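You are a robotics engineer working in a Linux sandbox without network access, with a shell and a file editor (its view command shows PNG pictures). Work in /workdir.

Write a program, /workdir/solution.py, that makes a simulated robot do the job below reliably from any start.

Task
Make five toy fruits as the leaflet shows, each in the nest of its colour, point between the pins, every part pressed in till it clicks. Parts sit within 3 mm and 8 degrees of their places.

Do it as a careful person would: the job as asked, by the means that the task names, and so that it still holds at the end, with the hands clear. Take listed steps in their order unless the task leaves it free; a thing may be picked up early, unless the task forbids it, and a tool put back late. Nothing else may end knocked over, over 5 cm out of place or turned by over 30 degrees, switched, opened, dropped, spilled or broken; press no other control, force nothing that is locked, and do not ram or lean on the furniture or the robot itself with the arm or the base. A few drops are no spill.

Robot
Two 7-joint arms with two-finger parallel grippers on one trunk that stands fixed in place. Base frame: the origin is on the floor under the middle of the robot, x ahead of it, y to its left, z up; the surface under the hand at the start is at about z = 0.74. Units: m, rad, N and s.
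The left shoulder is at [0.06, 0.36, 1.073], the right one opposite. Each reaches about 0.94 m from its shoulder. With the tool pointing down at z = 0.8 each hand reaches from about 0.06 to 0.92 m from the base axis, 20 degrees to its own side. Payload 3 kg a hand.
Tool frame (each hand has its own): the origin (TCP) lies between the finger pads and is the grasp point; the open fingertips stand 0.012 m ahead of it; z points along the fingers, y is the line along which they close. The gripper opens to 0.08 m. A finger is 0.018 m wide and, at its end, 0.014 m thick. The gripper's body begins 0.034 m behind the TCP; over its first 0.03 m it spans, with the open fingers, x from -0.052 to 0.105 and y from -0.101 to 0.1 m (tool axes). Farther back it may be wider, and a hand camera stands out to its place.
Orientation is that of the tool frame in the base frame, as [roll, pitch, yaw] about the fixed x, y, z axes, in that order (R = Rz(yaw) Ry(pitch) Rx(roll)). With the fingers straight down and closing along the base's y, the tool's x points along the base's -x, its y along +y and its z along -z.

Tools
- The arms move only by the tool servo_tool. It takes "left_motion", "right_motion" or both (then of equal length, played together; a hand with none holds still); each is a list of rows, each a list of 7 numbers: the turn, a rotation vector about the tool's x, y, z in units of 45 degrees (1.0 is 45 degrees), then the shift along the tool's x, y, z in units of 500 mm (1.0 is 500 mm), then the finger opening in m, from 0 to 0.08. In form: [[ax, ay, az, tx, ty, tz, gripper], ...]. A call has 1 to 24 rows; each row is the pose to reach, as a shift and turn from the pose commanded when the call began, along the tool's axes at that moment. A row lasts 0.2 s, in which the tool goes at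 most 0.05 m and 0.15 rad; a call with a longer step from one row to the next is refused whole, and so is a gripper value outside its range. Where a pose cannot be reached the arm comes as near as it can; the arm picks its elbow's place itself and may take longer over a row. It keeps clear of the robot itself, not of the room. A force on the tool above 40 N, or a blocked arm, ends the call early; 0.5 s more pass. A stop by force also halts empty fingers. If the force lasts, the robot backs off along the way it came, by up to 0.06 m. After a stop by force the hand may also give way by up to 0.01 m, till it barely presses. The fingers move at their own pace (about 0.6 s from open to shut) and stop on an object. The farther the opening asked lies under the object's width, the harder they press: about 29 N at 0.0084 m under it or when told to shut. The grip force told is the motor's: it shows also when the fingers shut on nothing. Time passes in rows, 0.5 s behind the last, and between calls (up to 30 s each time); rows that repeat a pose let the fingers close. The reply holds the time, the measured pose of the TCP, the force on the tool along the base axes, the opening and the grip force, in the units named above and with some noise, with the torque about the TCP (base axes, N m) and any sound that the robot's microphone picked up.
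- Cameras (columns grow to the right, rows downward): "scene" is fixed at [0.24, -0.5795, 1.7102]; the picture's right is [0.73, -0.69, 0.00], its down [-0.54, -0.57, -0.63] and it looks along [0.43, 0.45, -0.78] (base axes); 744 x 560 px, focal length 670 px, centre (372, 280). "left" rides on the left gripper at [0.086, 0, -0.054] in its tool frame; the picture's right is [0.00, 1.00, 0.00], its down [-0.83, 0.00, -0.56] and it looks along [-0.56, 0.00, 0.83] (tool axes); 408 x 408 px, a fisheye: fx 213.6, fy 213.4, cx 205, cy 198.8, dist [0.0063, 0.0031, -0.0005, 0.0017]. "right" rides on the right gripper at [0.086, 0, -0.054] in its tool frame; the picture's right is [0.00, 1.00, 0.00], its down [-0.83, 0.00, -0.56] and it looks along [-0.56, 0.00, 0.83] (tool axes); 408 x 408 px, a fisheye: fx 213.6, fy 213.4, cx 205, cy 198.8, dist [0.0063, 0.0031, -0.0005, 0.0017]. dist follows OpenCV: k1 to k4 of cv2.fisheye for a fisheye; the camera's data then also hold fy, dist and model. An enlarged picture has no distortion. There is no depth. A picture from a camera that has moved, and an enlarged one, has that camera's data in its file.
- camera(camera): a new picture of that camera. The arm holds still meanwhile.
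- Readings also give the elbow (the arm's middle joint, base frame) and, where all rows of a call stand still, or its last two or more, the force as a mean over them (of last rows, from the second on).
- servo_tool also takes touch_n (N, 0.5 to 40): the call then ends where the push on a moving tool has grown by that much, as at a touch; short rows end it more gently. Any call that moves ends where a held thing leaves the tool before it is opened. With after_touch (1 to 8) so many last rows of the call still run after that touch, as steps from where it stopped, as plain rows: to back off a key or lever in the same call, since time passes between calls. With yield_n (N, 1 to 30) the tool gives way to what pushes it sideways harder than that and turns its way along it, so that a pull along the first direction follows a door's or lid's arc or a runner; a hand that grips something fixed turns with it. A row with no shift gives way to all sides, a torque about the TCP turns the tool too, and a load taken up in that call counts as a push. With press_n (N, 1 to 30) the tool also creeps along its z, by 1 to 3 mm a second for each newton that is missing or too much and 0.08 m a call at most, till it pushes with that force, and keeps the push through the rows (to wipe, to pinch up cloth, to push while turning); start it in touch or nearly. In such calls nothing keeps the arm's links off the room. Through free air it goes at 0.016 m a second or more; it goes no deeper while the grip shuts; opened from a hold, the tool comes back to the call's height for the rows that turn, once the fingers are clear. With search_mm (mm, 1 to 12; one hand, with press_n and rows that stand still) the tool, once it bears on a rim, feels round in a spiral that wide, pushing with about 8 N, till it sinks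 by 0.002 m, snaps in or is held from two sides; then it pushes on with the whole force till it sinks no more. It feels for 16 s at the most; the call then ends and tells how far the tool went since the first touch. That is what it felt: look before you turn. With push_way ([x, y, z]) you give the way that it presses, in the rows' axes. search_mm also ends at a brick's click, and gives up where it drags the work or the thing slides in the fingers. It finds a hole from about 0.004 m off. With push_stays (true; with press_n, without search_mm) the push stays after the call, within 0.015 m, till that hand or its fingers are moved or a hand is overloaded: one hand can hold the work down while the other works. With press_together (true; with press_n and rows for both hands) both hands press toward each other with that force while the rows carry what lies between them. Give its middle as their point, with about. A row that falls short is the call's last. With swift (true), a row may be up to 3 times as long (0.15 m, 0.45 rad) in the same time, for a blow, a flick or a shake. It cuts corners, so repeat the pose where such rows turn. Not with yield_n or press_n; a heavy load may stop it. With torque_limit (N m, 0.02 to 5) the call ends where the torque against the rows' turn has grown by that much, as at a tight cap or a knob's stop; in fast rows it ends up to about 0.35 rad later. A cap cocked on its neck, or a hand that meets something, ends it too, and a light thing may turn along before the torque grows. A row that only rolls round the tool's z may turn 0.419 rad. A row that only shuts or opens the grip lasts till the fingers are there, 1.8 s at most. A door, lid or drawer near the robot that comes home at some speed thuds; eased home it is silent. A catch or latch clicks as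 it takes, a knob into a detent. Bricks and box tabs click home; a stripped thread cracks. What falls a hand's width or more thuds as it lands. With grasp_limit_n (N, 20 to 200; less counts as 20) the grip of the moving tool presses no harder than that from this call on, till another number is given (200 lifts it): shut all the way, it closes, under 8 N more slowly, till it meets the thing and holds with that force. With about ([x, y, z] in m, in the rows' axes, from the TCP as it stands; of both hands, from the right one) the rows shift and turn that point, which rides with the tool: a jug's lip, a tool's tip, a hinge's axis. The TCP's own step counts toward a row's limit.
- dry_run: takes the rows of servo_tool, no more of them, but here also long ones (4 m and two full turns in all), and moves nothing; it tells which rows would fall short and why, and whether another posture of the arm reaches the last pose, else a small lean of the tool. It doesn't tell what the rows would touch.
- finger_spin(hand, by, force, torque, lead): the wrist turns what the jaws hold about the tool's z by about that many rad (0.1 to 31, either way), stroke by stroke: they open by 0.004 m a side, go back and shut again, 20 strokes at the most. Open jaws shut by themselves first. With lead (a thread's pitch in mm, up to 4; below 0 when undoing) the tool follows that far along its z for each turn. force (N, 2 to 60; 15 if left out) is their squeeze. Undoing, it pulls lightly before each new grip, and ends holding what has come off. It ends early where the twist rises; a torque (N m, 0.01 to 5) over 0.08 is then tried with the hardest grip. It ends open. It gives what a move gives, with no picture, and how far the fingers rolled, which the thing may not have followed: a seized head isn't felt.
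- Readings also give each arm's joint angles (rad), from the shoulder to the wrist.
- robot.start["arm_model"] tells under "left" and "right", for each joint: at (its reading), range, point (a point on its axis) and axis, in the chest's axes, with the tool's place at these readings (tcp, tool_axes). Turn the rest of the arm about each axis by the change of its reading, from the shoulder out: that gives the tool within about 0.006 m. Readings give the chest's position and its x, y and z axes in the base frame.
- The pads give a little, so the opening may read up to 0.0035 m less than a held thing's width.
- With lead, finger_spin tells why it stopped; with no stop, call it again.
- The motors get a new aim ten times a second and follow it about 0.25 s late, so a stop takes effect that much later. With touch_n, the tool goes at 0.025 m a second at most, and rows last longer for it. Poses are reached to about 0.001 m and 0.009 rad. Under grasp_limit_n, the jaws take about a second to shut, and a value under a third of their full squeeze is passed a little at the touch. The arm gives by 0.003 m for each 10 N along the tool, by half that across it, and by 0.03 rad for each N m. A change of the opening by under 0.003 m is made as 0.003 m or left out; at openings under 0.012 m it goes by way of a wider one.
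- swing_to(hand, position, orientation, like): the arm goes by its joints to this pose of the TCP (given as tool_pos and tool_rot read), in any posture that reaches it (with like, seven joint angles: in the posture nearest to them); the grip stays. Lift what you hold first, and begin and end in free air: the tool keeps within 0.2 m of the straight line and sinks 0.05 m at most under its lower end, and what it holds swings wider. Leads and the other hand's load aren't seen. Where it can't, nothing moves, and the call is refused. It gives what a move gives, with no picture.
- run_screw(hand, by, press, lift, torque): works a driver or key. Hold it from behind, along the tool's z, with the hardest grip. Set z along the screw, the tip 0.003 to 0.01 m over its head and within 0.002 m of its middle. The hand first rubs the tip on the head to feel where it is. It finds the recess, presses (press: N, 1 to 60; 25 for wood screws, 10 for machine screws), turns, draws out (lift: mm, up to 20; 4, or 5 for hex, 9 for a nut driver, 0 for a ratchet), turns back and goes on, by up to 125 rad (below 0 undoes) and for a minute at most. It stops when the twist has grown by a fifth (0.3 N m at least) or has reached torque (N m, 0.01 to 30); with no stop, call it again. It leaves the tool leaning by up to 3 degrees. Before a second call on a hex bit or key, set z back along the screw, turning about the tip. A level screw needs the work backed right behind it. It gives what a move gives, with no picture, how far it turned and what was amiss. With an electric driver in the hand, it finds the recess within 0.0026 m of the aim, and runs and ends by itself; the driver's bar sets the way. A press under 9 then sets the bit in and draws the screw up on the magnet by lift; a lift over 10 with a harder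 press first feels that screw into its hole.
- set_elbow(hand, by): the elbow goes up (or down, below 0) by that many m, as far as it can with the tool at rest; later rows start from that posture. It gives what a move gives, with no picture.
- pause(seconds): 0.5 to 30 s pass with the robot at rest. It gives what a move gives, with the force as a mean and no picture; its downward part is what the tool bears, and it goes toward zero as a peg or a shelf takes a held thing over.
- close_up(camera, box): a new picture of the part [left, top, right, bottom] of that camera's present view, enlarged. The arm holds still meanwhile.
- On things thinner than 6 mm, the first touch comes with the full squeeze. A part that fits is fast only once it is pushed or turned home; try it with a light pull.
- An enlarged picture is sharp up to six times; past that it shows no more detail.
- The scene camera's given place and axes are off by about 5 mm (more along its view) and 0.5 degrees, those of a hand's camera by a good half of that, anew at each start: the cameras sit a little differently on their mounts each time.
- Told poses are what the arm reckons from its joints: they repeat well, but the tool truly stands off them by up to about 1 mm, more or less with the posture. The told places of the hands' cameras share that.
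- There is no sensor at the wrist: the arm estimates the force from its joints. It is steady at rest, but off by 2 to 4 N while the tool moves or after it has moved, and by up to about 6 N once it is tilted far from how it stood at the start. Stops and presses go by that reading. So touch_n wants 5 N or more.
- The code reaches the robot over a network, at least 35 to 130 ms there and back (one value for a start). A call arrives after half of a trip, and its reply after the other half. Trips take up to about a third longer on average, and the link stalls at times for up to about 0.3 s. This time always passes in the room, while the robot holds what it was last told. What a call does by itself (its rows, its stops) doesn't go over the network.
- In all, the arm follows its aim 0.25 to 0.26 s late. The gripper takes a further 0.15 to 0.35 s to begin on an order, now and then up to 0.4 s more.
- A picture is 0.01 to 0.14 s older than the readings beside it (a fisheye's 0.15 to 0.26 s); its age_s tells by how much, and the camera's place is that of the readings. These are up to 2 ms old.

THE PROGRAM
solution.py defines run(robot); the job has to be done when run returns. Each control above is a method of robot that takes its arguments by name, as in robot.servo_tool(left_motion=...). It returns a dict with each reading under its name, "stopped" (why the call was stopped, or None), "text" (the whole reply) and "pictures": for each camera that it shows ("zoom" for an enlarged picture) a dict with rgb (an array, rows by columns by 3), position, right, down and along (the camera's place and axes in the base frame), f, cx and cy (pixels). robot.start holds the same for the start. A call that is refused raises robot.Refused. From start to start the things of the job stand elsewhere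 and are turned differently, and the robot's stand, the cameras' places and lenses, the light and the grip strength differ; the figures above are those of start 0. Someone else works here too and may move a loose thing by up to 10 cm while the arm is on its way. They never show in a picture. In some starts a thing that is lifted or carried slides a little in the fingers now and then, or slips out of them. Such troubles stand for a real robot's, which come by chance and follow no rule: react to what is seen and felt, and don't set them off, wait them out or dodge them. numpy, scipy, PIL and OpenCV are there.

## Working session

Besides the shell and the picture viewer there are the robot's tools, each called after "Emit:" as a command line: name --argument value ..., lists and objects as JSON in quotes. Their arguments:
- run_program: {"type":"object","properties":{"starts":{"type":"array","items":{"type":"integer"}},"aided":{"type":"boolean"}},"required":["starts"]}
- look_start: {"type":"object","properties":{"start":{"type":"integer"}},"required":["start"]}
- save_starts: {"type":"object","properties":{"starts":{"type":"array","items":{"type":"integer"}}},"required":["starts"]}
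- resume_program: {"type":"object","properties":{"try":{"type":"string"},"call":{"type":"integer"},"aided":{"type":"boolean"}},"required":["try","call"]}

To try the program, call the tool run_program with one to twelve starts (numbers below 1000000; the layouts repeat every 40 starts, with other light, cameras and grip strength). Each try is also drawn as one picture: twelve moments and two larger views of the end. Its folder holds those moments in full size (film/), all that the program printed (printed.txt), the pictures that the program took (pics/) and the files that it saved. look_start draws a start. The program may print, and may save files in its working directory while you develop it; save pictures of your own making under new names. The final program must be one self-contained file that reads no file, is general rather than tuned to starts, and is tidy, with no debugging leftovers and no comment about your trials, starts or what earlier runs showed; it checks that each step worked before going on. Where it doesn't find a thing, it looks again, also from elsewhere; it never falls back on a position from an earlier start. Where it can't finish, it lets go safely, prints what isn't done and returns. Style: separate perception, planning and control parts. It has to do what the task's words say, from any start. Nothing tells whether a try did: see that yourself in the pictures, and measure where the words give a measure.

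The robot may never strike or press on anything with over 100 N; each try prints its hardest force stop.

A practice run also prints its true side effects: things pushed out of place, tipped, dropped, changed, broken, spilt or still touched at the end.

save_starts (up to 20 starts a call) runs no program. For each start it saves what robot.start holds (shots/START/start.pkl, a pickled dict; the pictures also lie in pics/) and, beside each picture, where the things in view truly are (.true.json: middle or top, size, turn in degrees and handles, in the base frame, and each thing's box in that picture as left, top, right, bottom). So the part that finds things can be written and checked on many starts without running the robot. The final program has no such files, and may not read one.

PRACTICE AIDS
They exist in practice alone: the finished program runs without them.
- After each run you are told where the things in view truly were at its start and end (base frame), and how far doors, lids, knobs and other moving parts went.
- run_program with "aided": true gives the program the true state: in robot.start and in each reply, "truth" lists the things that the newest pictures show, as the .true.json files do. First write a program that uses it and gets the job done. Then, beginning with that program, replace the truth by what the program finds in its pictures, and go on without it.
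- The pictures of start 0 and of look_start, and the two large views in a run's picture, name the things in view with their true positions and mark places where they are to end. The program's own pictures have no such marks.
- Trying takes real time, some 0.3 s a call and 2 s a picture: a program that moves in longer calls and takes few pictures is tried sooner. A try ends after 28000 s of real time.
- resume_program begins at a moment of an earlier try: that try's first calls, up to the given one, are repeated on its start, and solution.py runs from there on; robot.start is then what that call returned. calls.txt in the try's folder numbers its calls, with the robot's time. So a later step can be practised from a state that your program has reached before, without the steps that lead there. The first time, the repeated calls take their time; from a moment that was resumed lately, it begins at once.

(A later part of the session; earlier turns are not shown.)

```bash
cd /workdir && cat src/p2*.py
```

```text
# ---------------------------------------------------------------------------------------
# Perception
# ---------------------------------------------------------------------------------------

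# Hue, its half range and the least saturation of each colour, after white balance.
COLOURS = {"red": (1.5, 12, 0.44), "orange": (23.5, 8.5, 0.45), "yellow": (51.5, 10.5, 0.45),
           "green": (82, 17, 0.36), "leaf": (130, 25, 0.28), "purple": (271, 24, 0.3)}
FRUIT_COLOURS = [colour for colour in COLOURS if colour != "leaf"]
POOR_FIT, FAIR_FIT, GOOD_FIT = 0.3, 0.62, 0.78


def ramp(values, middle, width):
    return np.clip(0.5 + (values - middle) / width, 0, 1).astype(np.float32)


def sample(image, pixels):
    pixels = pixels.astype(np.float32)
    return cv2.remap(image, pixels[..., 0], pixels[..., 1], cv2.INTER_LINEAR)


def white_balance(rgb):
    """The tint of the palest things in a picture."""
    pixels = cv2.blur(rgb, (3, 3)).reshape(-1, 3).astype(np.float32)
    paleness = pixels.min(1)
    low, high = np.percentile(paleness, [88, 98])
    white = pixels[(paleness >= low) & (paleness <= high)].mean(0)
    return white / white.mean()


class View:
    """An enlarged picture with the pose of the camera that took it."""

    def __init__(self, picture, pose, white):
        self.pose = pose
        self.focal = picture["f"]
        self.centre = np.array([picture["cx"], picture["cy"]]) - 0.5
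        self.image = cv2.GaussianBlur(picture["rgb"].astype(np.float32), (0, 0), 0.7) / white
        self.size = np.array(self.image.shape[1::-1])
        self.hsv = cv2.cvtColor(cv2.GaussianBlur(self.image, (0, 0), 0.8) + 2, cv2.COLOR_RGB2HSV)
        self.blind = np.zeros(self.image.shape[:2], np.uint8)

    def without(self, clouds):
        """The same view, blind to what lies before or behind the hulls of some point clouds."""
        view = copy.copy(self)
        view.blind = self.blind.copy()
        for cloud in clouds:
            pixels = self.project(cloud[self.depth(cloud) > 0.02])
            if len(pixels):
                cv2.fillConvexPoly(view.blind, cv2.convexHull(np.rint(pixels).astype(np.int32)), 1)
        return view

    def project(self, points):
        local = transform(inverse(self.pose), points)
        return local[..., :2] / np.maximum(local[..., 2:], MM) * self.focal + self.centre

    def ray(self, pixel):
        """Direction through a pixel, of unit depth."""
        return self.pose[:3, :3] @ np.r_[(pixel - self.centre) / self.focal, 1]

    def depth(self, point):
        return (point - self.pose[:3, 3]) @ self.pose[:3, 2]

    def scale(self, point):
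        """Pixels per m at a point."""
        return self.focal / max(self.depth(point), 0.01)

    def shows(self, pixels, margin=6):
        column, row = np.moveaxis(np.clip(pixels, 0, self.size - 1).astype(int), -1, 0)
        inside = np.all((pixels > margin) & (pixels < self.size - margin), axis=-1)
        return inside & (self.blind[row, column] == 0)

    def likeness(self, colour):
        """How much each pixel is of a named colour, of any colour, or dark: 0 to 1."""
        hue, saturation, value = np.moveaxis(self.hsv, -1, 0)
        if colour == "dark":
            return ramp(-np.log(value + 10), -4.4, 1.3)
        if colour == "any":
            return ramp(saturation, 0.28, 0.25)
        middle, half_range, least = COLOURS[colour]
        off = np.abs((hue - middle + 180) % 360 - 180)
        return ramp(-off, -half_range, 6) * ramp(saturation, least, 0.3)


class Wire:
    """Straight edges, given in mm, with the thing to the left of each as it is seen."""

    def __init__(self, edges):
        start, end = np.moveaxis(np.array(edges, float) * MM, 1, 0)
        self.points = np.vstack([start + t * (end - start) for t in np.linspace(0.1, 0.9, 9)])
        self.tangents = np.tile(unit(end - start), (9, 1))

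    def outline(self, view, pose):
        ahead, here = (view.project(transform(pose, self.points + step * self.tangents))
                       for step in (0.1 * MM, 0))
        return self.points, unit(ahead - here) @ [[0, 1], [-1, 0]]


class Solid:
    """A dense cloud of surface points whose silhouette is matched with pictures."""

    def __init__(self, points):
        self.points = thin_out(points, 0.2 * MM)
        self.coarse = thin_out(points, 0.8 * MM)
        self.sparse = thin_out(points, 3.5 * MM)

    def outline(self, view, pose):
        """The points that lie on the silhouette, and its outward normals there."""
        pixels = view.project(transform(pose, self.points))
        cell = 0.35 * MM * view.scale(pose[:3, 3])
        corner = pixels.min(0) - 4 * cell
        cells = np.clip(np.rint((pixels - corner) / cell), 0, 600).astype(int)
        mask = fill(cells, cells.max(0) + 5)
        contour = max(cv2.findContours(mask, cv2.RETR_EXTERNAL, cv2.CHAIN_APPROX_NONE)[0], key=len)
        contour = contour[:, 0].astype(float)
        tangents = gaussian_filter1d(contour, 2.0, axis=0, order=1, mode="wrap")[::2]
        normals = unit(tangents) @ [[0, 1], [-1, 0]]
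        inner = cv2.erode(mask, np.ones((5, 5), np.uint8))
        outer = np.flatnonzero(inner[cells[:, 1], cells[:, 0]] == 0)
        nearest = cKDTree(pixels[outer]).query(corner + (contour[::2] + 2.5 * normals) * cell)[1]
        return self.points[outer[nearest]], normals


def fill(cells, size):
    """A mask of the given size that covers the cells and the gaps between them."""
    cells = cells[np.all((cells >= 0) & (cells < size), axis=1)]
    mask = np.zeros(size[::-1], np.uint8)
    mask[cells[:, 1], cells[:, 0]] = 1
    return cv2.morphologyEx(mask, cv2.MORPH_CLOSE, np.ones((3, 3), np.uint8))


SHAPES = {"back": Solid(shell_points(True)), "face": Solid(shell_points(False)),
          "sprig": Solid(sprig_points())}


def find_edges(view, likeness, pixels, normals, span):
    """Distance along each normal to the edge where the colour ends, and whether one is there."""
    steps = np.arange(-span - 16, span + 6.01, 0.5)
    lines = pixels[:, None] + normals[:, None] * steps[:, None]
    contrast = np.linalg.norm(gaussian_filter1d(sample(view.image, lines), 1.5, 1, 1), axis=2)
    colour = sample(likeness, lines)
    fading = np.maximum(-gaussian_filter1d(colour, 5, 1, 1), 0)
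    # Sheen makes the colour fade a little before the true edge.
    faded = lfilter([0.07], [1, -0.93], fading) * (1 - gaussian_filter1d(colour, 3, 1))
    fading = np.maximum(fading, faded)
    peak = (contrast * fading)[:, 32:-12].argmax(1) + 32
    rows = np.arange(len(pixels))
    around = np.arange(-1, 2)
    for _ in range(4):
        climb = contrast[rows[:, None], peak[:, None] + around].argmax(1) - 1
        peak = peak + climb
    before, top, after = contrast[rows[:, None], peak[:, None] + around].T
    fine = np.clip(0.5 * (before - after) / np.minimum(before - 2 * top + after, -1e-6), -0.5, 0.5)
    return steps[peak] + 0.5 * fine, fading[rows, peak] > 0.004


@dataclass
class Fit:
    pose: np.ndarray
    quality: float      # share of the model's outline that lies on an edge of the picture


def fit_outline(views, shape, colour, guess, spread, search=2.5, visible=None):
    """Refine a pose until the shape's outline lies on the edges of the colour.

    spread says how far the pose may stray from the guess (mm and degrees, along the guess's
    own axes), search how far off the edges may lie at first (mm). visible picks the model
    points that nothing hides.
    """
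    likenesses = [view.likeness(colour) for view in views]
    change, stiffness = np.zeros(6), (0.3 / np.array(spread)) ** 2
    for reach in (search, search, search / 2, search / 2, 0.8, 0.5, 0.5):
        pose, matches, expected = guess @ twist(change), [], 0
        for view, likeness in zip(views, likenesses):
            points, normals = shape.outline(view, pose)
            pixels = view.project(transform(pose, points))
            per_mm = view.scale(transform(pose, points.mean(0))) * MM
            offsets, found = find_edges(view, likeness, pixels, normals, max(2.5, reach * per_mm))
            seen = view.shows(pixels) & (True if visible is None else visible(points))
            found &= seen
            expected += seen.sum()
            edges = pixels + normals * offsets[:, None]
            matches.append((view, points[found], normals[found] / max(per_mm, 4), edges[found]))

        def misfit(six):
            moved = guess @ twist(six)
            return np.concatenate([((view.project(transform(moved, points)) - edges) * normals).sum(1)
                                   for view, points, normals, edges in matches])

        misfits = misfit(change)
        slopes = np.stack([misfit(change + step) - misfits for step in 0.01 * np.eye(6)], 1) / 0.01
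        step = np.zeros(6)
        for width in np.geomspace(reach, max(0.12, reach / 5), 12):
            weighted = slopes.T / (1 + ((misfits + slopes @ step) / width) ** 2)
            step = -np.linalg.solve(weighted @ slopes + np.diag(stiffness),
                                    weighted @ misfits + stiffness * change)
        change = change + step
    return Fit(guess @ twist(change), np.sum(np.abs(misfit(change)) < 0.25) / max(expected, 40))


def best_cover(likeness, cell, view, shape, guess, within):
    """Slide a shape across a coarse picture; return how well it covers the colour at best, and where."""
    origin = view.project(guess[:3, 3])
    pixels = view.project(transform(guess, shape.coarse))
    inside = fill(np.rint((pixels - origin) / cell).astype(int) + 35, np.array([71, 71]))
    band = cv2.dilate(inside, np.ones((7, 7), np.uint8)) - inside
    inside = cv2.erode(inside, cv2.getStructuringElement(cv2.MORPH_CROSS, (3, 3)))
    kernel = inside / max(inside.sum(), 1) - 0.6 * band / max(band.sum(), 1)
    reach = int(within / MM)
    window = cv2.getRectSubPix(likeness, (71 + 2 * reach,) * 2, tuple((origin + 0.5) / cell + 0.5))
    _, score, _, place = cv2.minMaxLoc(cv2.matchTemplate(window, kernel.astype(np.float32), cv2.TM_CCORR))
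    return score, origin + (np.array(place) - reach) * cell


def rough_poses(views, shape, colour, guesses, within, count):
    """Move each guess to where it covers the colour best in all views; return the best few."""
    coarse = []
    for view in views:
        cell = MM * view.scale(guesses[0][:3, 3])
        likeness = np.where(view.blind, np.float32(0.5), view.likeness(colour))
        likeness = cv2.resize(likeness, None, fx=1 / cell, fy=1 / cell, interpolation=cv2.INTER_AREA)
        coarse.append((np.pad(likeness, 1), cell, view))
    ranked = []
    for guess in guesses:
        scores, pixels = zip(*(best_cover(*picture, shape, guess, within) for picture in coarse))
        place = crossing(views, pixels, guess[:3, 3])
        ranked.append((np.mean(scores), rigid(place, guess[:3, :3])))
    chosen = []
    for score, pose in sorted(ranked, key=lambda entry: -entry[0]):
        if score > 0.3 and len(chosen) < count and all(angle(pose, c) > 18 for c in chosen):
            chosen.append(pose)
    return chosen


def crossing(views, pixels, near):
    """Where the rays through a pixel of each view meet; on a single ray, the point nearest to near."""
    matrix, vector = 0.01 * np.eye(3), 0.01 * near
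    for view, pixel in zip(views, pixels):
        ray = unit(view.ray(pixel))
        across = np.eye(3) - np.outer(ray, ray)
        matrix, vector = matrix + across, vector + across @ view.pose[:3, 3]
    return np.linalg.solve(matrix, vector)


def find_part(views, kind, colour, guesses, within, spread=(8, 8, 8, 6, 6, 15), count=3):
    """The best fit of a part near any of the guesses; its quality is 0 if nothing is there."""
    best = Fit(guesses[0], 0.0)
    for _ in range(2):
        for pose in rough_poses(views, SHAPES[kind], colour, guesses, within, count):
            fit = fit_outline(views, SHAPES[kind], colour, pose, np.array(spread))
            best = max(best, fit, key=lambda f: f.quality)
        if not 0.3 < best.quality < 0.85:
            break
        guesses = [rigid(best.pose[:3, 3], guess[:3, :3]) for guess in guesses]
    return best


def find_level(views, kind, colour, spot):
    """The best fit of a part that lies level and the right way up near a spot."""
    return find_part(views, kind, colour, [rigid(spot) @ turn("z", yaw) for yaw in range(0, 360, 10)], 0.025)


def find_tumbled(views, kind, colour, spot):
    """The best fit of a part that may lie in any way near a spot."""
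    heights = np.linspace(-1, 1, 50)
    guesses = [rigid(spot) @ turn("z", 137.5 * index) @ turn("y", np.degrees(np.arccos(height)))
               @ turn("z", yaw) for index, height in enumerate(heights) for yaw in range(0, 360, 24)]
    rough = rough_poses(views, SHAPES[kind], colour, guesses, 0.025, 10)
    if not rough:
        return Fit(rigid(spot), 0.0)
    guesses = [pose @ twist(np.r_[0, 0, 0, nudge]) for pose in rough for nudge in grid(*[[0, -10, 10]] * 3)]
    return find_part(views, kind, colour, guesses, 0.006, (8, 8, 8, 15, 15, 15), 6)


def find_held(view, kind, colour, guess):
    """The fit of a part in the fingers, taken as not having turned unless that fits clearly worse."""
    steady = find_part([view], kind, colour, [guess], 0.004, (1, 0.5, 1, 0.1, 0.1, 0.1))
    turned = find_part([view], kind, colour, around(guess, [-12, 0, 12], [-12, 0, 12]), 0.006,
                       (1, 0.5, 1, 5, 8, 8))
    return turned if turned.quality > steady.quality + 0.07 else steady


def fit_nested_back(view, colour, guess):
    """The fit of a back shell that sits in its nest, above which only its rim shows."""
    return fit_outline([view], SHAPES["back"], colour, guess, np.array([2, 2, 0.5, 0.3, 0.3, 3]),
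                       visible=lambda points: points[:, 2] > -4 * MM)


def raised(view, pose, height):
    """A pose moved along the line of sight until it is no lower than a height."""
    sight = view.pose[:3, 3] - pose[:3, 3]
    return rigid(sight * max(0, height - pose[2, 3]) / sight[2]) @ pose


def align_groove(view, pose):
    """A face shell's pose, turned about its z axis until its groove lies on the one in the picture."""
    along, across = np.radians(np.mgrid[-62:30:2, -13:13.1:0.5])
    band = np.stack([np.sin(along) * np.cos(across), np.sin(across), np.cos(along) * np.cos(across)], -1)
    shade = np.log(view.hsv[..., 2] + 10)

    def sharpness(turned):
        profiles = sample(shade, view.project(transform(turned, SHELL_RADIUS * band)))
        slopes = gaussian_filter1d(profiles, 4, axis=1, order=1)[:, 6:-6]
        return np.linalg.norm(unit(slopes - slopes.mean(1, keepdims=True)).mean(0))

    return max((pose @ turn("z", yaw) for yaw in np.arange(-30, 30.1, 0.5)), key=sharpness)


def looks_hollow(view, pose):
    """Whether a shell turns its inside, with the rib and posts, toward the camera."""
    per_mm = MM * view.scale(pose[:3, 3])
    steps = np.arange(-10, 10.1, 0.5)
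    pixels = view.project(pose[:3, 3]) + grid(steps, steps).reshape(len(steps), -1, 2) * per_mm
    shade = np.log(cv2.GaussianBlur(view.hsv[..., 2], (0, 0), 0.3 * per_mm) + 10)
    return np.mean(np.hypot(*np.gradient(sample(shade, pixels)))) > 0.034


def around(pose, pitches, yaws):
    """A pose and its neighbours, turned about its own y and z axes."""
    return [pose] + [pose @ turn("y", pitch) @ turn("z", yaw) for pitch in pitches for yaw in yaws]


def on_table(point):
    return (WORK_X[0] < point[0] < WORK_X[1] and WORK_Y[0] < point[1] < WORK_Y[1]
            and TABLE_Z - 0.01 < point[2] < TABLE_Z + 0.06)


def coloured_spots(view, colour):
    """Places just above the table where a picture shows a good patch of a colour."""
    per_m = view.focal * -view.ray(view.size / 2)[2] / (view.pose[2, 3] - PART_Z)
    mask = ((view.likeness(colour) > 0.6) & (view.blind == 0)).astype(np.uint8)
    mask = cv2.morphologyEx(mask, cv2.MORPH_OPEN, np.ones((3, 3), np.uint8))
    merged = cv2.dilate(mask, np.ones((int(10 * MM * per_m),) * 2, np.uint8))
    count, labels = cv2.connectedComponents(merged)
    spots = []
    for label in range(1, count):
        pixels = np.argwhere((labels == label) & (mask > 0))[:, ::-1]
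        ray = view.ray(pixels.mean(0))
        if len(pixels) > (8 * MM * per_m) ** 2 and ray[2] < -0.3:
            spots.append(view.pose[:3, 3] + ray * (PART_Z - view.pose[2, 3]) / ray[2])
    return spots


def identify(view, colour, spot):
    """Kind and fit of a part near a spot, taking it to lie level."""
    kind = "sprig" if colour == "leaf" else "back" if looks_hollow(view, rigid(spot)) else "face"
    return kind, find_level([view], kind, colour, spot)


def calibrate_mount(views, opening):
    """The camera's true pose on the hand, from pictures of both pads given in the tool's frame."""
    edges = np.array([[(6.65, 2, 11.72), (6.65, 7.5, 11.72)], [(9.15, 9.3, 10), (9.15, 9.3, -4)],
                      [(8, 7.92, -5.75), (-8, 7.92, -5.75)], [(-8.44, 6.5, -5.33), (-8.44, 1.5, -5.33)]])
    edges[..., 1] += opening / 2 / MM
    edges = np.vstack([edges[:, ::-1], edges * [1, -1, 1]]) * MM
    pads = Wire(transform(inverse(CAMERA_MOUNT), edges) / MM)
    spread = np.array([9, 9, 9, 0.4, 0.4, 0.4])
    fits = [fit_outline(views, pads, "dark", CAMERA_MOUNT @ rigid(offset * MM), spread, 5)
            for offset in grid([-5, 0, 5], [-5, 0, 5], [-8, 0, 8])]
    fit = fit_outline(views, pads, "dark", max(fits, key=lambda f: f.quality).pose, spread, 2)
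    return Fit(CAMERA_MOUNT @ inverse(fit.pose) @ CAMERA_MOUNT, fit.quality)


LABEL_OFFSETS = [(2 - index) * NEST_PITCH for index in range(5)]
LABEL_CORNERS = np.array([(-4.5, -20, 0), (-4.5, 20, 0), (4.5, 20, 0), (4.5, -20, 0)])
LABELS = Wire([(LABEL_CORNERS[[k, k - 1]] + [0, offset / MM, 0])
               for offset in LABEL_OFFSETS for k in range(4)])


def rough_jig(views):
    """Pose of the middle label: where five coloured bars stand in a row on a grey plate."""
    cell = 2 * MM
    xs, ys = np.arange(*WORK_X, cell), np.arange(*WORK_Y, cell)
    plane = grid(xs, ys, [LABEL_Z]).reshape(len(xs), len(ys), 3)
    total, weight = np.zeros((2, len(xs), len(ys)), np.float32)
    for view in views:
        pixels = view.project(plane)
        total += sample(view.likeness("any"), pixels) * view.shows(pixels)
        weight += view.shows(pixels)
    coloured = total / np.maximum(weight, 1)
    offsets = grid(np.arange(-40, 41), np.arange(-80, 81), [0]).reshape(81, 161, 3) * cell
    best = (-1, None)
    for yaw in range(-21, 22, 3):
        x, y, _ = np.moveaxis(transform(turn("z", -yaw), offsets), -1, 0)
        from_label = np.abs(y[..., None] - LABEL_OFFSETS).min(-1)
        bars = (np.abs(x) < 4 * MM) & (from_label < 19 * MM)
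        plate = (np.abs(x - 10 * MM) < 14 * MM) & (from_label < 31 * MM) & ~bars
        score = cv2.filter2D(coloured, -1, (bars / bars.sum() - plate / plate.sum()).astype(np.float32))
        place = plane[np.unravel_index(score.argmax(), score.shape)]
        best = max(best, (score.max(), rigid(place) @ turn("z", yaw)), key=lambda entry: entry[0])
    return best[1]


def fit_jig(view, guess, search):
    return fit_outline([view], LABELS, "any", guess, np.array([5, 5, 2, 0.05, 0.05, search / 3]), search)


def label_colours(view, jig):
    """The colour of each label, from left to right."""
    bar = grid(np.linspace(-2, 2, 3), np.linspace(-15, 15, 7), [0])[None] * MM
    return [max(FRUIT_COLOURS, key=lambda colour: sample(
        view.likeness(colour), view.project(transform(jig @ shift(y=offset), bar))).mean())
        for offset in LABEL_OFFSETS]


def find_leaflet(views):
    """Pose of the middle of the leaflet's foot: the leaning plane on which two pictures agree."""
    cell = 5 * MM
    heights, ys = np.arange(0.02, 0.2, cell), np.arange(-0.65, 0.5, cell)
    sheet = grid(heights, ys, [0]).reshape(len(heights), len(ys), 3)[..., ::-1]
    shades = [np.log(cv2.GaussianBlur(view.image.mean(-1), (0, 0), 1.5) + 10) for view in views]
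    width = int(LEAFLET_SIZE[0] / cell)
    best = (-1, None)
    for foot, yaw in grid(np.arange(0.6, 1.15, cell), np.arange(-24, 25, 2)):
        pose = shift(foot, 0, TABLE_Z) @ turn("z", yaw)
        points = transform(pose @ turn("y", LEAFLET_LEAN), sheet)
        slopes = []
        for view, shade in zip(views, shades):
            pixels = view.project(points)
            slope = np.gradient(sample(shade, pixels), axis=1) * view.shows(pixels)
            slopes.append(slope / np.sqrt(cv2.blur(slope ** 2, (5, 5)) + 1e-4))
        agreement = np.convolve((slopes[0] * slopes[1]).mean(0), np.ones(width) / width, "same")
        best = max(best, (agreement.max(), pose @ shift(y=ys[agreement.argmax()])),
                   key=lambda entry: entry[0])
    return Fit(best[1], best[0])
```

```bash
cd /workdir && cat src/p5*.py
```

```text
# ---------------------------------------------------------------------------------------
# The job: perception, planning and control put together
# ---------------------------------------------------------------------------------------

PATIENCE = 16       # moves spent on a step before it is put off, and again before it is given up
# Places from which the table is searched, group by group.
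VANTAGES = [[(0.58, -0.3, 1.0), (0.58, 0.15, 1.0)]]
VANTAGES += [[(x, y, 0.94)] for x in (0.68, 0.48) for y in (-0.1, -0.42, 0.25)]
LIFT = 0.035
PRESS_FORCES = (16, 23, 30)
# Where on a lying part the fingertips press, and how far apart they stand for it.
FINGERTIP_PRESS = {"back": (shift(z=0.8 * MM), 0.018), "sprig": (shift(4.4 * MM, 0, 3.3 * MM), 0.0),
                   "face": (shift(z=16.8 * MM), 0.0)}


class Job:
    """Makes one move at a time, and looks again before the next."""

    def __init__(self, robot):
        self.link = Link(robot)
        self.hands = {side: Hand(self.link, side) for side in ("left", "right")}
        self.arms = {side: hand.arm for side, hand in self.hands.items()}
        self.world = World()
        self.active = None

    @property
    def new_joints(self):
        """How many more joints were heard to close than are on record; below 0 after one has popped."""
        return self.link.clicks - self.world.joints()

    # Moving about

    def travel(self, hand, goal):
        """Go to a pose by a way that clears the things on the table. The arm goes by its joints to
        lie level or point down again, and where it cannot follow the way."""
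        if lies_level(goal) != lies_level(hand.pose):
            station = shift(0.5, 0.45 * hand.arm.shoulder[1], 1.0) @ HAND_DOWN
            if lies_level(goal):
                self.travel(hand, station)
            hand.swing(rigid(station[:3, 3], goal[:3, :3]) if lies_level(goal) else station)
        obstacles = self.world.obstacles([each.load for each in self.hands.values()])
        try:
            hand.move(*route(hand.arm, hand.pose, goal, hand.opening, obstacles))
        except OutOfReach:
            hand.swing(rigid((min(goal[0, 3], 0.55), goal[1, 3], 1.0), goal[:3, :3]))
            hand.move(*route(hand.arm, hand.pose, goal, hand.opening, obstacles))

    def park(self, hand):
        home = shift(0.42, 1.25 * hand.arm.shoulder[1], 1.0) @ HAND_DOWN
        if distance(hand.pose, home) > 0.03:
            self.travel(hand, home)
        if hand.twisted:
            hand.swing()

    def take_hand(self, side):
        """Give one hand the table, with the other out of its way."""
        for hand in self.hands.values():
            if hand.side != side or (hand.twisted and hand.load is None):
                self.park(hand)
        self.active = side
        return self.hands[side]

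    def nearest_hand(self, tool):
        """The hand that takes a pose with ease, the one at work if it can."""
        return self.take_hand(max(self.arms, key=lambda side: min(self.arms[side].reserve(tool), 0.02)
                                  + 0.01 * (side == self.active)))

    # Finding things

    def scan(self, place):
        """Pictures of the table round a place, from above it."""
        hand = self.take_hand("left" if place[1] > 0 else "right")
        hand.set_jaws(0.08)
        self.travel(hand, shift(*place) @ HAND_DOWN)
        camera = (hand.pose @ hand.mount)[:3, 3]
        tiles = camera + grid([0.12, 0.75], [-0.58, 0, 0.58], [-1]) * (camera[2] - PART_Z)
        return hand, [hand.look(tile, 0.45 * np.linalg.norm(tile - camera)) for tile in tiles]

    def calibrate_cameras(self):
        for hand in self.hands.values():
            hand.set_jaws(0.08)
            self.park(hand)
        for side, hand in self.hands.items():
            for x in (0.42, 0.34, 0.5):
                if hand.mount_quality < GOOD_FIT:
                    self.travel(hand, shift(x, 0.7 * hand.arm.shoulder[1], 0.92) @ HAND_DOWN)
                    hand.calibrate()
            if hand.mount_quality < 0.5:
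                raise Trouble(f"the {side} camera does not show the finger pads")

    def locate_leaflet(self):
        hand = self.take_hand("right")
        target = np.array([0.92, -0.1, TABLE_Z + 0.08])
        views = []
        for y in (0.02, -0.26):
            yaw = np.degrees(np.arctan2(target[1] - y, 0.42))
            self.travel(hand, shift(0.52, y, 1.02) @ turn("z", yaw) @ turn("y", -28) @ HAND_DOWN)
            views.append(hand.look(target, 0.4))
        fit = find_leaflet(views)
        if fit.quality > 0.15:
            self.world.leaflet = fit.pose

    def locate_jig(self):
        for place in itertools.chain(*VANTAGES):
            guess = rough_jig(self.scan(place)[1])
            above = shift(*np.clip(guess[:2, 3], -0.45, 0.68), 0.95) @ HAND_DOWN
            hand = self.nearest_hand(above)
            self.travel(hand, above)
            view = hand.look(guess[:3, 3], 0.19)
            fit = fit_jig(view, guess, 6)
            colours = label_colours(view, fit.pose)
            if fit.quality > FAIR_FIT and len(set(colours)) == len(colours):
                self.world.jig = fit.pose
                self.world.nests = [Nest(*pair, {}) for pair in zip(colours, LABEL_OFFSETS)]
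                return
        raise Trouble("the jig was not found")

    def locate_parts(self):
        self.survey(self.world.parts)
        self.world.note_layout()

    def glimpse(self, place, sightings, patches):
        """Scan from a place; add the parts that lie level to sightings, other colour to patches."""
        world = self.world
        hand, views = self.scan(place)
        for colour, seen in sightings.items():
            seated = [part for part in world.parts if part.seated]
            hidden = world.lookalikes(colour, seated, 4 * MM)
            tried = []
            for spot in (spot for view in views for spot in coloured_spots(view.without(hidden), colour)):
                known = tried + [fit.pose[:3, 3] for _, fit in seen]
                if not on_table(spot) or any(np.linalg.norm(spot - other) < 0.022 for other in known):
                    continue
                tried.append(spot)
                kind, fit = identify(hand.look(spot, 0.045).without(hidden), colour, spot)
                if fit.quality < GOOD_FIT or not on_table(fit.pose[:3, 3]):
                    patches[colour].append((fit.quality, spot))
                elif all(distance(fit.pose, other.pose) > 0.012 for _, other in seen):
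                    seen.append((kind, fit))

    def survey(self, needed):
        """Find the loose parts anew, from more and more places until the needed ones are there."""
        world = self.world
        sightings = {colour: [] for colour in COLOURS if world.loose(colour)}
        inspected = []
        for places in VANTAGES:
            patches = {colour: [] for colour in sightings}
            for place in places:
                self.glimpse(place, sightings, patches)
            for colour, seen in sightings.items():
                world.assign(colour, seen)
            for part in needed:
                if part.missing and self.search(part, patches[part.colour], inspected):
                    sightings[part.colour].append((part.kind, Fit(part.pose, 1.0)))
            if not any(part.missing for part in needed):
                return
        # A part that shows clearly nowhere is half hidden, as a sprig is that stands in a shell.
        for part, _, fit in sorted(inspected, key=lambda entry: -entry[2].quality):
            if part.missing and fit.quality >= POOR_FIT:
                part.pose, part.missing, part.hidden = fit.pose, False, True

    def search(self, part, patches, inspected):
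        """Inspect the likeliest patches, and the place where a part was lost, until it is found."""
        spots = [spot for _, spot in sorted(patches, key=lambda entry: -entry[0])[:3]]
        spots += [] if part.pose is None else [np.r_[part.pose[:2, 3], PART_Z]]
        for spot in spots:
            known = [place for other, place, _ in inspected if other is part]
            known += [other.pose[:3, 3] for other in self.world.loose(part.colour) if not other.missing]
            if all(np.linalg.norm(spot - place) > 0.02 for place in known):
                inspected.append((part, spot, self.inspect(part, spot)))
                if not part.missing:
                    return True
        return False

    def look_at(self, hand, part, point, radius):
        """A picture for measuring a part, blind to other things of its colour."""
        hidden = self.world.lookalikes(part.colour, self.world.placed([part]), 1.5 * MM)
        return hand.look(point, radius).without(hidden)

    def inspect(self, part, spot):
        """Measure a part that may lie in any way near a spot, looking from several sides."""
        obstacles = self.world.obstacles()
        looks = {side: plan_looks(arm, spot, obstacles) for side, arm in self.arms.items()}
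        hand = self.take_hand(max(looks, key=lambda side: looks[side][0] + 0.1 * (side == self.active)))
        hand.set_jaws(0.08)
        views = []
        for tool in looks[hand.side][1]:
            self.travel(hand, tool)
            views.append(self.look_at(hand, part, spot, 0.05))
        fit = find_tumbled(views, part.kind, part.colour, spot) if views else Fit(None, 0.0)
        if fit.quality > 0 and self.world.back_under(part, fit.pose, 3 * MM):
            fit = find_level(views, part.kind, part.colour, fit.pose[:3, 3])
        part.hidden = fit.quality >= POOR_FIT and not part.missing and agree(fit.pose, part.pose)
        part.missing, part.stray = not (part.hidden or fit.quality >= FAIR_FIT), False
        if not part.missing:
            part.seen_at(fit.pose)
        return fit

    def confirm(self, hand, part):
        """Measure a loose part anew from close by; it is a stray unless it lies much as expected."""
        view = self.look_at(hand, part, part.pose[:3, 3], 0.038)
        fit = find_part([view], part.kind, part.colour, around(part.pose, [0], [-20, 20]), 0.02,
                        spread=(4, 4, 4, 2, 2, 10))
        back = self.world.back_under(part, fit.pose, 10 * MM)
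        if back and lean(fit.pose) < 20:
            fit.pose = align_groove(view, raised(view, fit.pose, back.pose[2, 3] + 1.9 * MM))
        clear = fit.quality >= (FAIR_FIT if agree(fit.pose, part.pose) else GOOD_FIT)
        if clear:
            part.seen_at(fit.pose)
        part.stray, part.hidden = not (clear or part.hidden), False
        return not part.stray

    def measure_seat(self, hand, kind, nest, tool):
        """Measure a seat from close by with the hand that is to use it, turned as it will be."""
        world = self.world
        if kind == "back":
            label = world.label(nest)[:3, 3]
            self.travel(hand, look_pose(tool, label + [0, 0, 0.01]))
            fit = fit_jig(hand.look(label, 0.07), world.jig, 2)
            if fit.quality > 0.45:
                world.jig = fit.pose
        else:
            back = nest.parts["back"]
            self.travel(hand, look_pose(tool, back.pose[:3, 3]))
            fit = fit_nested_back(hand.look(back.pose[:3, 3], 0.032), back.colour, back.pose)
            if fit.quality > 0.5:
                back.pose = fit.pose
        return world.seat(kind, nest)

    def check_grip(self, hand):
        """Measure how the held part sits in the fingers; only a small slide will do."""
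        part, guess = hand.load, hand.pose @ hand.grip
        fit = find_held(self.look_at(hand, part, guess[:3, 3], 0.03), part.kind, part.colour, guess)
        slide = max(distance(fit.pose, guess) / (2 * MM), angle(fit.pose, guess) / 4)
        if slide > 3 or fit.quality < (FAIR_FIT if slide < 1 else GOOD_FIT):
            raise Trouble(f"the {part} has shifted in the fingers")
        hand.grip = inverse(hand.pose) @ fit.pose

    # Handling parts

    def approach(self, hand, part, tool):
        """Look at a part from behind the pose that is to take it; return whether it lies as planned."""
        planned = part.pose
        hand.set_jaws(0.06)
        self.travel(hand, look_pose(tool, planned[:3, 3]))
        seen = self.confirm(hand, part)
        return seen and distance(part.pose, planned) < 0.01 and angle(part.pose, planned) < 12

    def pick(self, hand, part, grasp):
        """Grip and lift a part that the hand has approached."""
        world, clicks = self.world, self.link.clicks
        for other in world.placed([part]):
            if not other.seated and distance(other.pose, part.pose) < 0.075:
                self.confirm(hand, other)
        tool = grasp.tool(part.pose, world.floor(part.pose[:3, 3]) - 2 * MM)
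        hand.set_jaws(best_opening(tool, grasp.hold.width, world.obstacles([part]))[0])
        hand.move(tool @ shift(z=-0.028), exact=True)
        hand.feel_toward(tool)
        if (inverse(hand.pose) @ grasp.tool(part.pose))[2, 3] + grasp.hold.depth > FINGERTIP + 2.5 * MM:
            raise Trouble(f"the fingers met something beside the {part}")
        part.at_home = part.pressed = False
        hand.take(part, part.pose, grasp)
        if self.link.clicks > clicks:
            raise Trouble(f"the {part} clicked as it was gripped")
        hand.rise(LIFT)
        part.failed.clear()
        part.shoves.clear()

    def push(self, part):
        """Shove a part that lies awkwardly aside; return whether there was room to try."""
        stroke = plan_push(self.world, self.arms, part)
        if stroke is None:
            return False
        side, start, slide = stroke
        hand, before = self.take_hand(side), part.pose
        part.shoves.append(unit(slide))
        part.stray, part.at_home = True, False
        hand.set_jaws(0.0)
        self.travel(hand, shift(z=0.04) @ start)
        hand.move(shift(z=0.02) @ start, exact=True)
        hand.feel_toward(shift(z=-2 * MM) @ start)
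        if distance(hand.pose, start) < 2.5 * MM:
            hand.move(shift(z=0.6 * MM) @ hand.pose)
            hand.feel_toward(rigid(slide) @ hand.pose, force=9)
            part.pose = rigid(0.8 * distance(hand.pose, start) * unit(slide)) @ before
            hand.move(rigid(-3 * MM * unit(slide)) @ hand.pose)
        hand.rise(0.04)
        self.inspect(part, part.pose[:3, 3])
        if distance(part.pose, before) > 8 * MM:
            part.failed.clear()
            part.shoves.clear()
        return True

    def stand_back(self, hand, part, pose):
        """Leave a part that was let go at pose, and measure how it has come to lie."""
        part.pose = pose
        hand.move(look_pose(hand.pose, pose[:3, 3]))
        hand.set_jaws(0.06)
        self.confirm(hand, part)

    def set_down(self, hand, goal=None):
        """Lay the held part on the table, by touch."""
        self.take_hand(hand.side)
        if goal is None:
            goal = plan_rest(self.world, hand.arm, hand.load, hand.grip)
        tool = goal @ inverse(hand.grip)
        self.travel(hand, shift(z=0.03) @ tool)
        hand.feel_toward(shift(z=-3 * MM) @ tool, force=6)
        self.stand_back(hand, hand.release(), goal)

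    def hand_over(self, giver, wedged=False):
        """Pass the held part to the other hand, which is returned. A leaf that is wedged in a pad
        is twisted out of it."""
        part = giver.load
        taking, meeting = plan_handover(self.world, self.arms, part, giver.grasp)
        taker = self.hands[taking.side]
        taker.set_jaws(0.07)
        self.travel(giver, meeting @ inverse(giver.grip))
        self.travel(taker, taking.tool(meeting) @ shift(z=-0.07))
        pose = giver.pose @ giver.grip
        fit = find_held(self.look_at(taker, part, pose[:3, 3], 0.035), part.kind, part.colour, pose)
        pose = fit.pose if fit.quality >= FAIR_FIT else pose
        taker.set_jaws(taking.hold.width + 0.012)
        taker.move(taking.tool(pose) @ shift(z=-0.028), exact=True)
        if taker.feel_toward(taking.tool(pose)):
            raise Trouble(f"the hands touched while passing the {part}")
        taker.take(part, pose, taking)
        giver.release(gap=0.08)
        if wedged:
            pivot = giver.pose @ shift(z=giver.grasp.hold.depth)
            wrung = pivot @ turn("y", 20 if giver.grasp.flipped else -20) @ inverse(pivot) @ giver.pose
            giver.feel_toward(wrung, force=20)
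        if giver.back_off(0.025):
            taker.release(gap=0.08)
            part.stray = True
            raise Trouble(f"the {part} sticks to the {giver.side} hand")
        giver.move(giver.pose @ shift(z=-0.06))
        return taker

    def place(self, hand, nest):
        """Lay the held part on its seat. A shell may spin as it is let go, so it is pressed in first."""
        part = hand.load
        seat = self.measure_seat(hand, part.kind, nest, self.world.seat(part.kind, nest) @ inverse(hand.grip))
        self.check_grip(hand)
        tool, clicks = seat @ inverse(hand.grip), self.link.clicks
        hand.move(shift(z=0.03) @ tool)
        if hand.feel_toward(shift(z=6 * MM) @ tool, force=8):
            raise Trouble(f"the {part} met something above its seat")
        for height in (6 * MM, 1 * MM):
            hand.move(shift(z=height) @ tool, exact=True)
        if part.kind != "sprig" and self.link.clicks <= clicks:
            hand.push_down(PRESS_FORCES[:1])
        self.stand_back(hand, hand.release(), seat)
        if self.link.clicks > clicks and not part.stray and self.ready(part, nest):
            self.note_fitted(part, nest)

    def put_back(self, hand, seat):
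        """The fingers have pulled the back shell out along with the part on it: press both in again."""
        aside = transform(inverse(hand.pose), seat[:3, 3])[1]
        hand.move(hand.pose @ shift(y=aside), exact=True)
        hand.feel_toward(shift(z=-LIFT) @ hand.pose)
        hand.push_down(PRESS_FORCES)
        self.stand_back(hand, hand.release(), seat)

    def note_fitted(self, part, nest):
        nest.add(part, self.world.seat(part.kind, nest))
        self.link.clicks = self.world.joints()

    def ready(self, part, nest):
        """Whether a part only wants pressing."""
        seat = self.world.seat(part.kind, nest)
        return not part.pressed and lies_in_place(part, seat, self.new_joints != 0)

    def press_home(self, part, nest):
        """Press a part that lies on its seat with the fingertips, if a last look finds it in place."""
        seat = self.world.seat(part.kind, nest)
        hand = self.nearest_hand(seat @ HAND_DOWN)
        if not (self.approach(hand, part, seat @ HAND_DOWN) and self.ready(part, nest)):
            return
        touch, opening = FINGERTIP_PRESS[part.kind]
        tool = rigid((part.pose @ touch)[:3, 3], seat[:3, :3]) @ HAND_DOWN @ shift(z=-FINGERTIP)
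        hand.set_jaws(opening)
        self.travel(hand, shift(z=0.03) @ tool)
        hand.move(shift(z=4 * MM) @ tool, exact=True)
        part.pressed = part.stray = True
        hand.push_down(PRESS_FORCES)
        if self.new_joints > 0:
            self.note_fitted(part, nest)
        hand.rise(LIFT)

    def transfer(self, part, nest):
        """Take a part one move nearer to its seat."""
        seat = self.world.seat(part.kind, nest)
        for other in self.world.intruders(part, seat):
            if not self.push(other):
                raise Trouble(f"the {other} lies in the way of the {part}")
            return
        plan = plan_transfer(self.world, self.arms, part, nest, self.active)
        if (plan is None or wants_room(part, plan, seat)) and self.push(part):
            return
        if plan is None:
            part.stray = True
            raise Trouble(f"neither hand can take the {part}")
        hand = self.take_hand(plan.grasp.side)
        part.failed.append(plan.grasp)
        as_planned = self.approach(hand, part, plan.grasp.tool(part.pose))
        if not as_planned or (self.new_joints > 0 and self.ready(part, nest)):
            part.failed.pop()
            return
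        self.pick(hand, part, plan.grasp)
        if self.new_joints < 0:
            if distance(part.pose, seat) > 0.012:
                raise Trouble(f"a joint popped as the {part} was lifted")
            self.put_back(hand, seat)
        elif plan.target == "seat":
            self.place(hand, nest)
        elif plan.target == "table":
            self.set_down(hand, plan.goal)
        else:
            self.set_down(self.hand_over(hand))

    def clear_hands(self):
        """After trouble: draw the hands back, and lay down or give up what they hold."""
        self.link.call("pause", seconds=1.5)
        for hand in sorted(self.hands.values(), key=lambda hand: hand.load is not None):
            part = hand.load
            if part is not None and hand.opening < EMPTY_GRIP:
                part.pose, part.missing, hand.load = hand.pose @ hand.grip, True, None
            if hand.load is not None and self.new_joints > 0:
                self.stand_back(hand, hand.release(), hand.pose @ hand.grip)
            at_work = hand.pose[2, 3] < TRAVEL_Z - 0.02 or lies_level(hand.pose)
            if hand.load is None and at_work and hand.back_off(0.04):
                self.let_go()
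                raise Trouble(f"the {hand.side} hand is caught")
            if hand.twisted:
                hand.swing()
            if hand.load is not None:
                self.set_down(hand)

    def let_go(self):
        """The last resort: open every hand that holds something."""
        for hand in self.hands.values():
            if hand.load is not None:
                hand.load.missing = True
                hand.release(gap=0.03)

    def recover(self):
        for _ in range(3):
            try:
                return self.clear_hands()
            except Trouble as trouble:
                print(f"While recovering: {trouble}")
        self.let_go()

    @contextlib.contextmanager
    def recovering(self):
        """Trouble, or a picture that cannot be evaluated, ends only the block; the hands are then cleared."""
        try:
            yield
        except (Trouble, ValueError, cv2.error) as trouble:
            print(f"Trouble: {trouble}")
            self.recover()

    # Working through the leaflet

    def locate(self, part):
        """Look for a part if its place is in doubt; return whether it is known."""
        for hand in self.hands.values():
            if part.kind == "sprig" and (part.stray or part.missing) and hand.feels_something():
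                hand.load = part
                taker = self.hand_over(self.take_hand(hand.side), wedged=hand.grasp.hold is not FORK_HOLD)
                self.set_down(self.hand_over(taker) if taker.grasp.pitch else taker)
        for _ in range(3):
            if part.stray and not part.missing:
                self.inspect(part, part.pose[:3, 3])
            if part.missing:
                self.survey([part])
            if part.missing or not part.stray:
                break
        return not part.missing

    def advance(self, kind, nest):
        """Make the next move toward getting a part clicked home; return whether it was found."""
        part = self.world.part_for(kind, nest)
        if not self.locate(part):
            print(f"The {kind} of the {nest.colour} fruit was not found.")
            return False
        if self.ready(part, nest):
            self.press_home(part, nest)
        else:
            self.transfer(part, nest)
        return True

    def review(self):
        """After a joint was heard to pop, go over the topmost parts until the loose one is found."""
        for nest in self.world.nests:
            if nest.parts and self.new_joints < 0:
                part = nest.remove_top()
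                self.press_home(part, nest)
                if part.pressed:
                    nest.add(part, self.world.seat(part.kind, nest))
        self.link.clicks = max(self.link.clicks, self.world.joints())

    def prepare(self):
        """Calibrate the cameras and find everything; return whether that worked within a few tries."""
        stages = [self.calibrate_cameras, self.locate_leaflet, self.locate_jig, self.locate_parts]
        for _ in range(4):
            with self.recovering():
                while stages:
                    stages[0]()
                    stages.pop(0)
        return not stages

    def work(self):
        """Take the leaflet's steps until all are done or given up."""
        moves = Counter()
        while True:
            with self.recovering():
                self.review()
                steps = [step for step in self.world.steps() if moves[step] < 2 * PATIENCE]
                if not steps:
                    return
                step = min(steps, key=lambda step: moves[step] >= PATIENCE)
                moves[step] += 1
                if not self.advance(*step):
                    moves[step] += PATIENCE

    def finish(self):
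        """Tell what is left undone, and take the hands away."""
        undone = [f"{nest.colour} {kind}" for nest in self.world.nests for kind in KINDS
                  if kind not in nest.parts]
        if not self.world.nests:
            print("Not done: no fruit was begun.")
        else:
            print("Not done: " + ", ".join(undone) if undone else "All five fruits are made.")
        for hand in self.hands.values():
            with self.recovering():
                self.park(hand)


def run(robot):
    job = Job(robot)
    try:
        if job.prepare():
            job.work()
    except Exception as error:
        print(f"Giving up: {error!r}")
        job.recover()
    job.finish()
```

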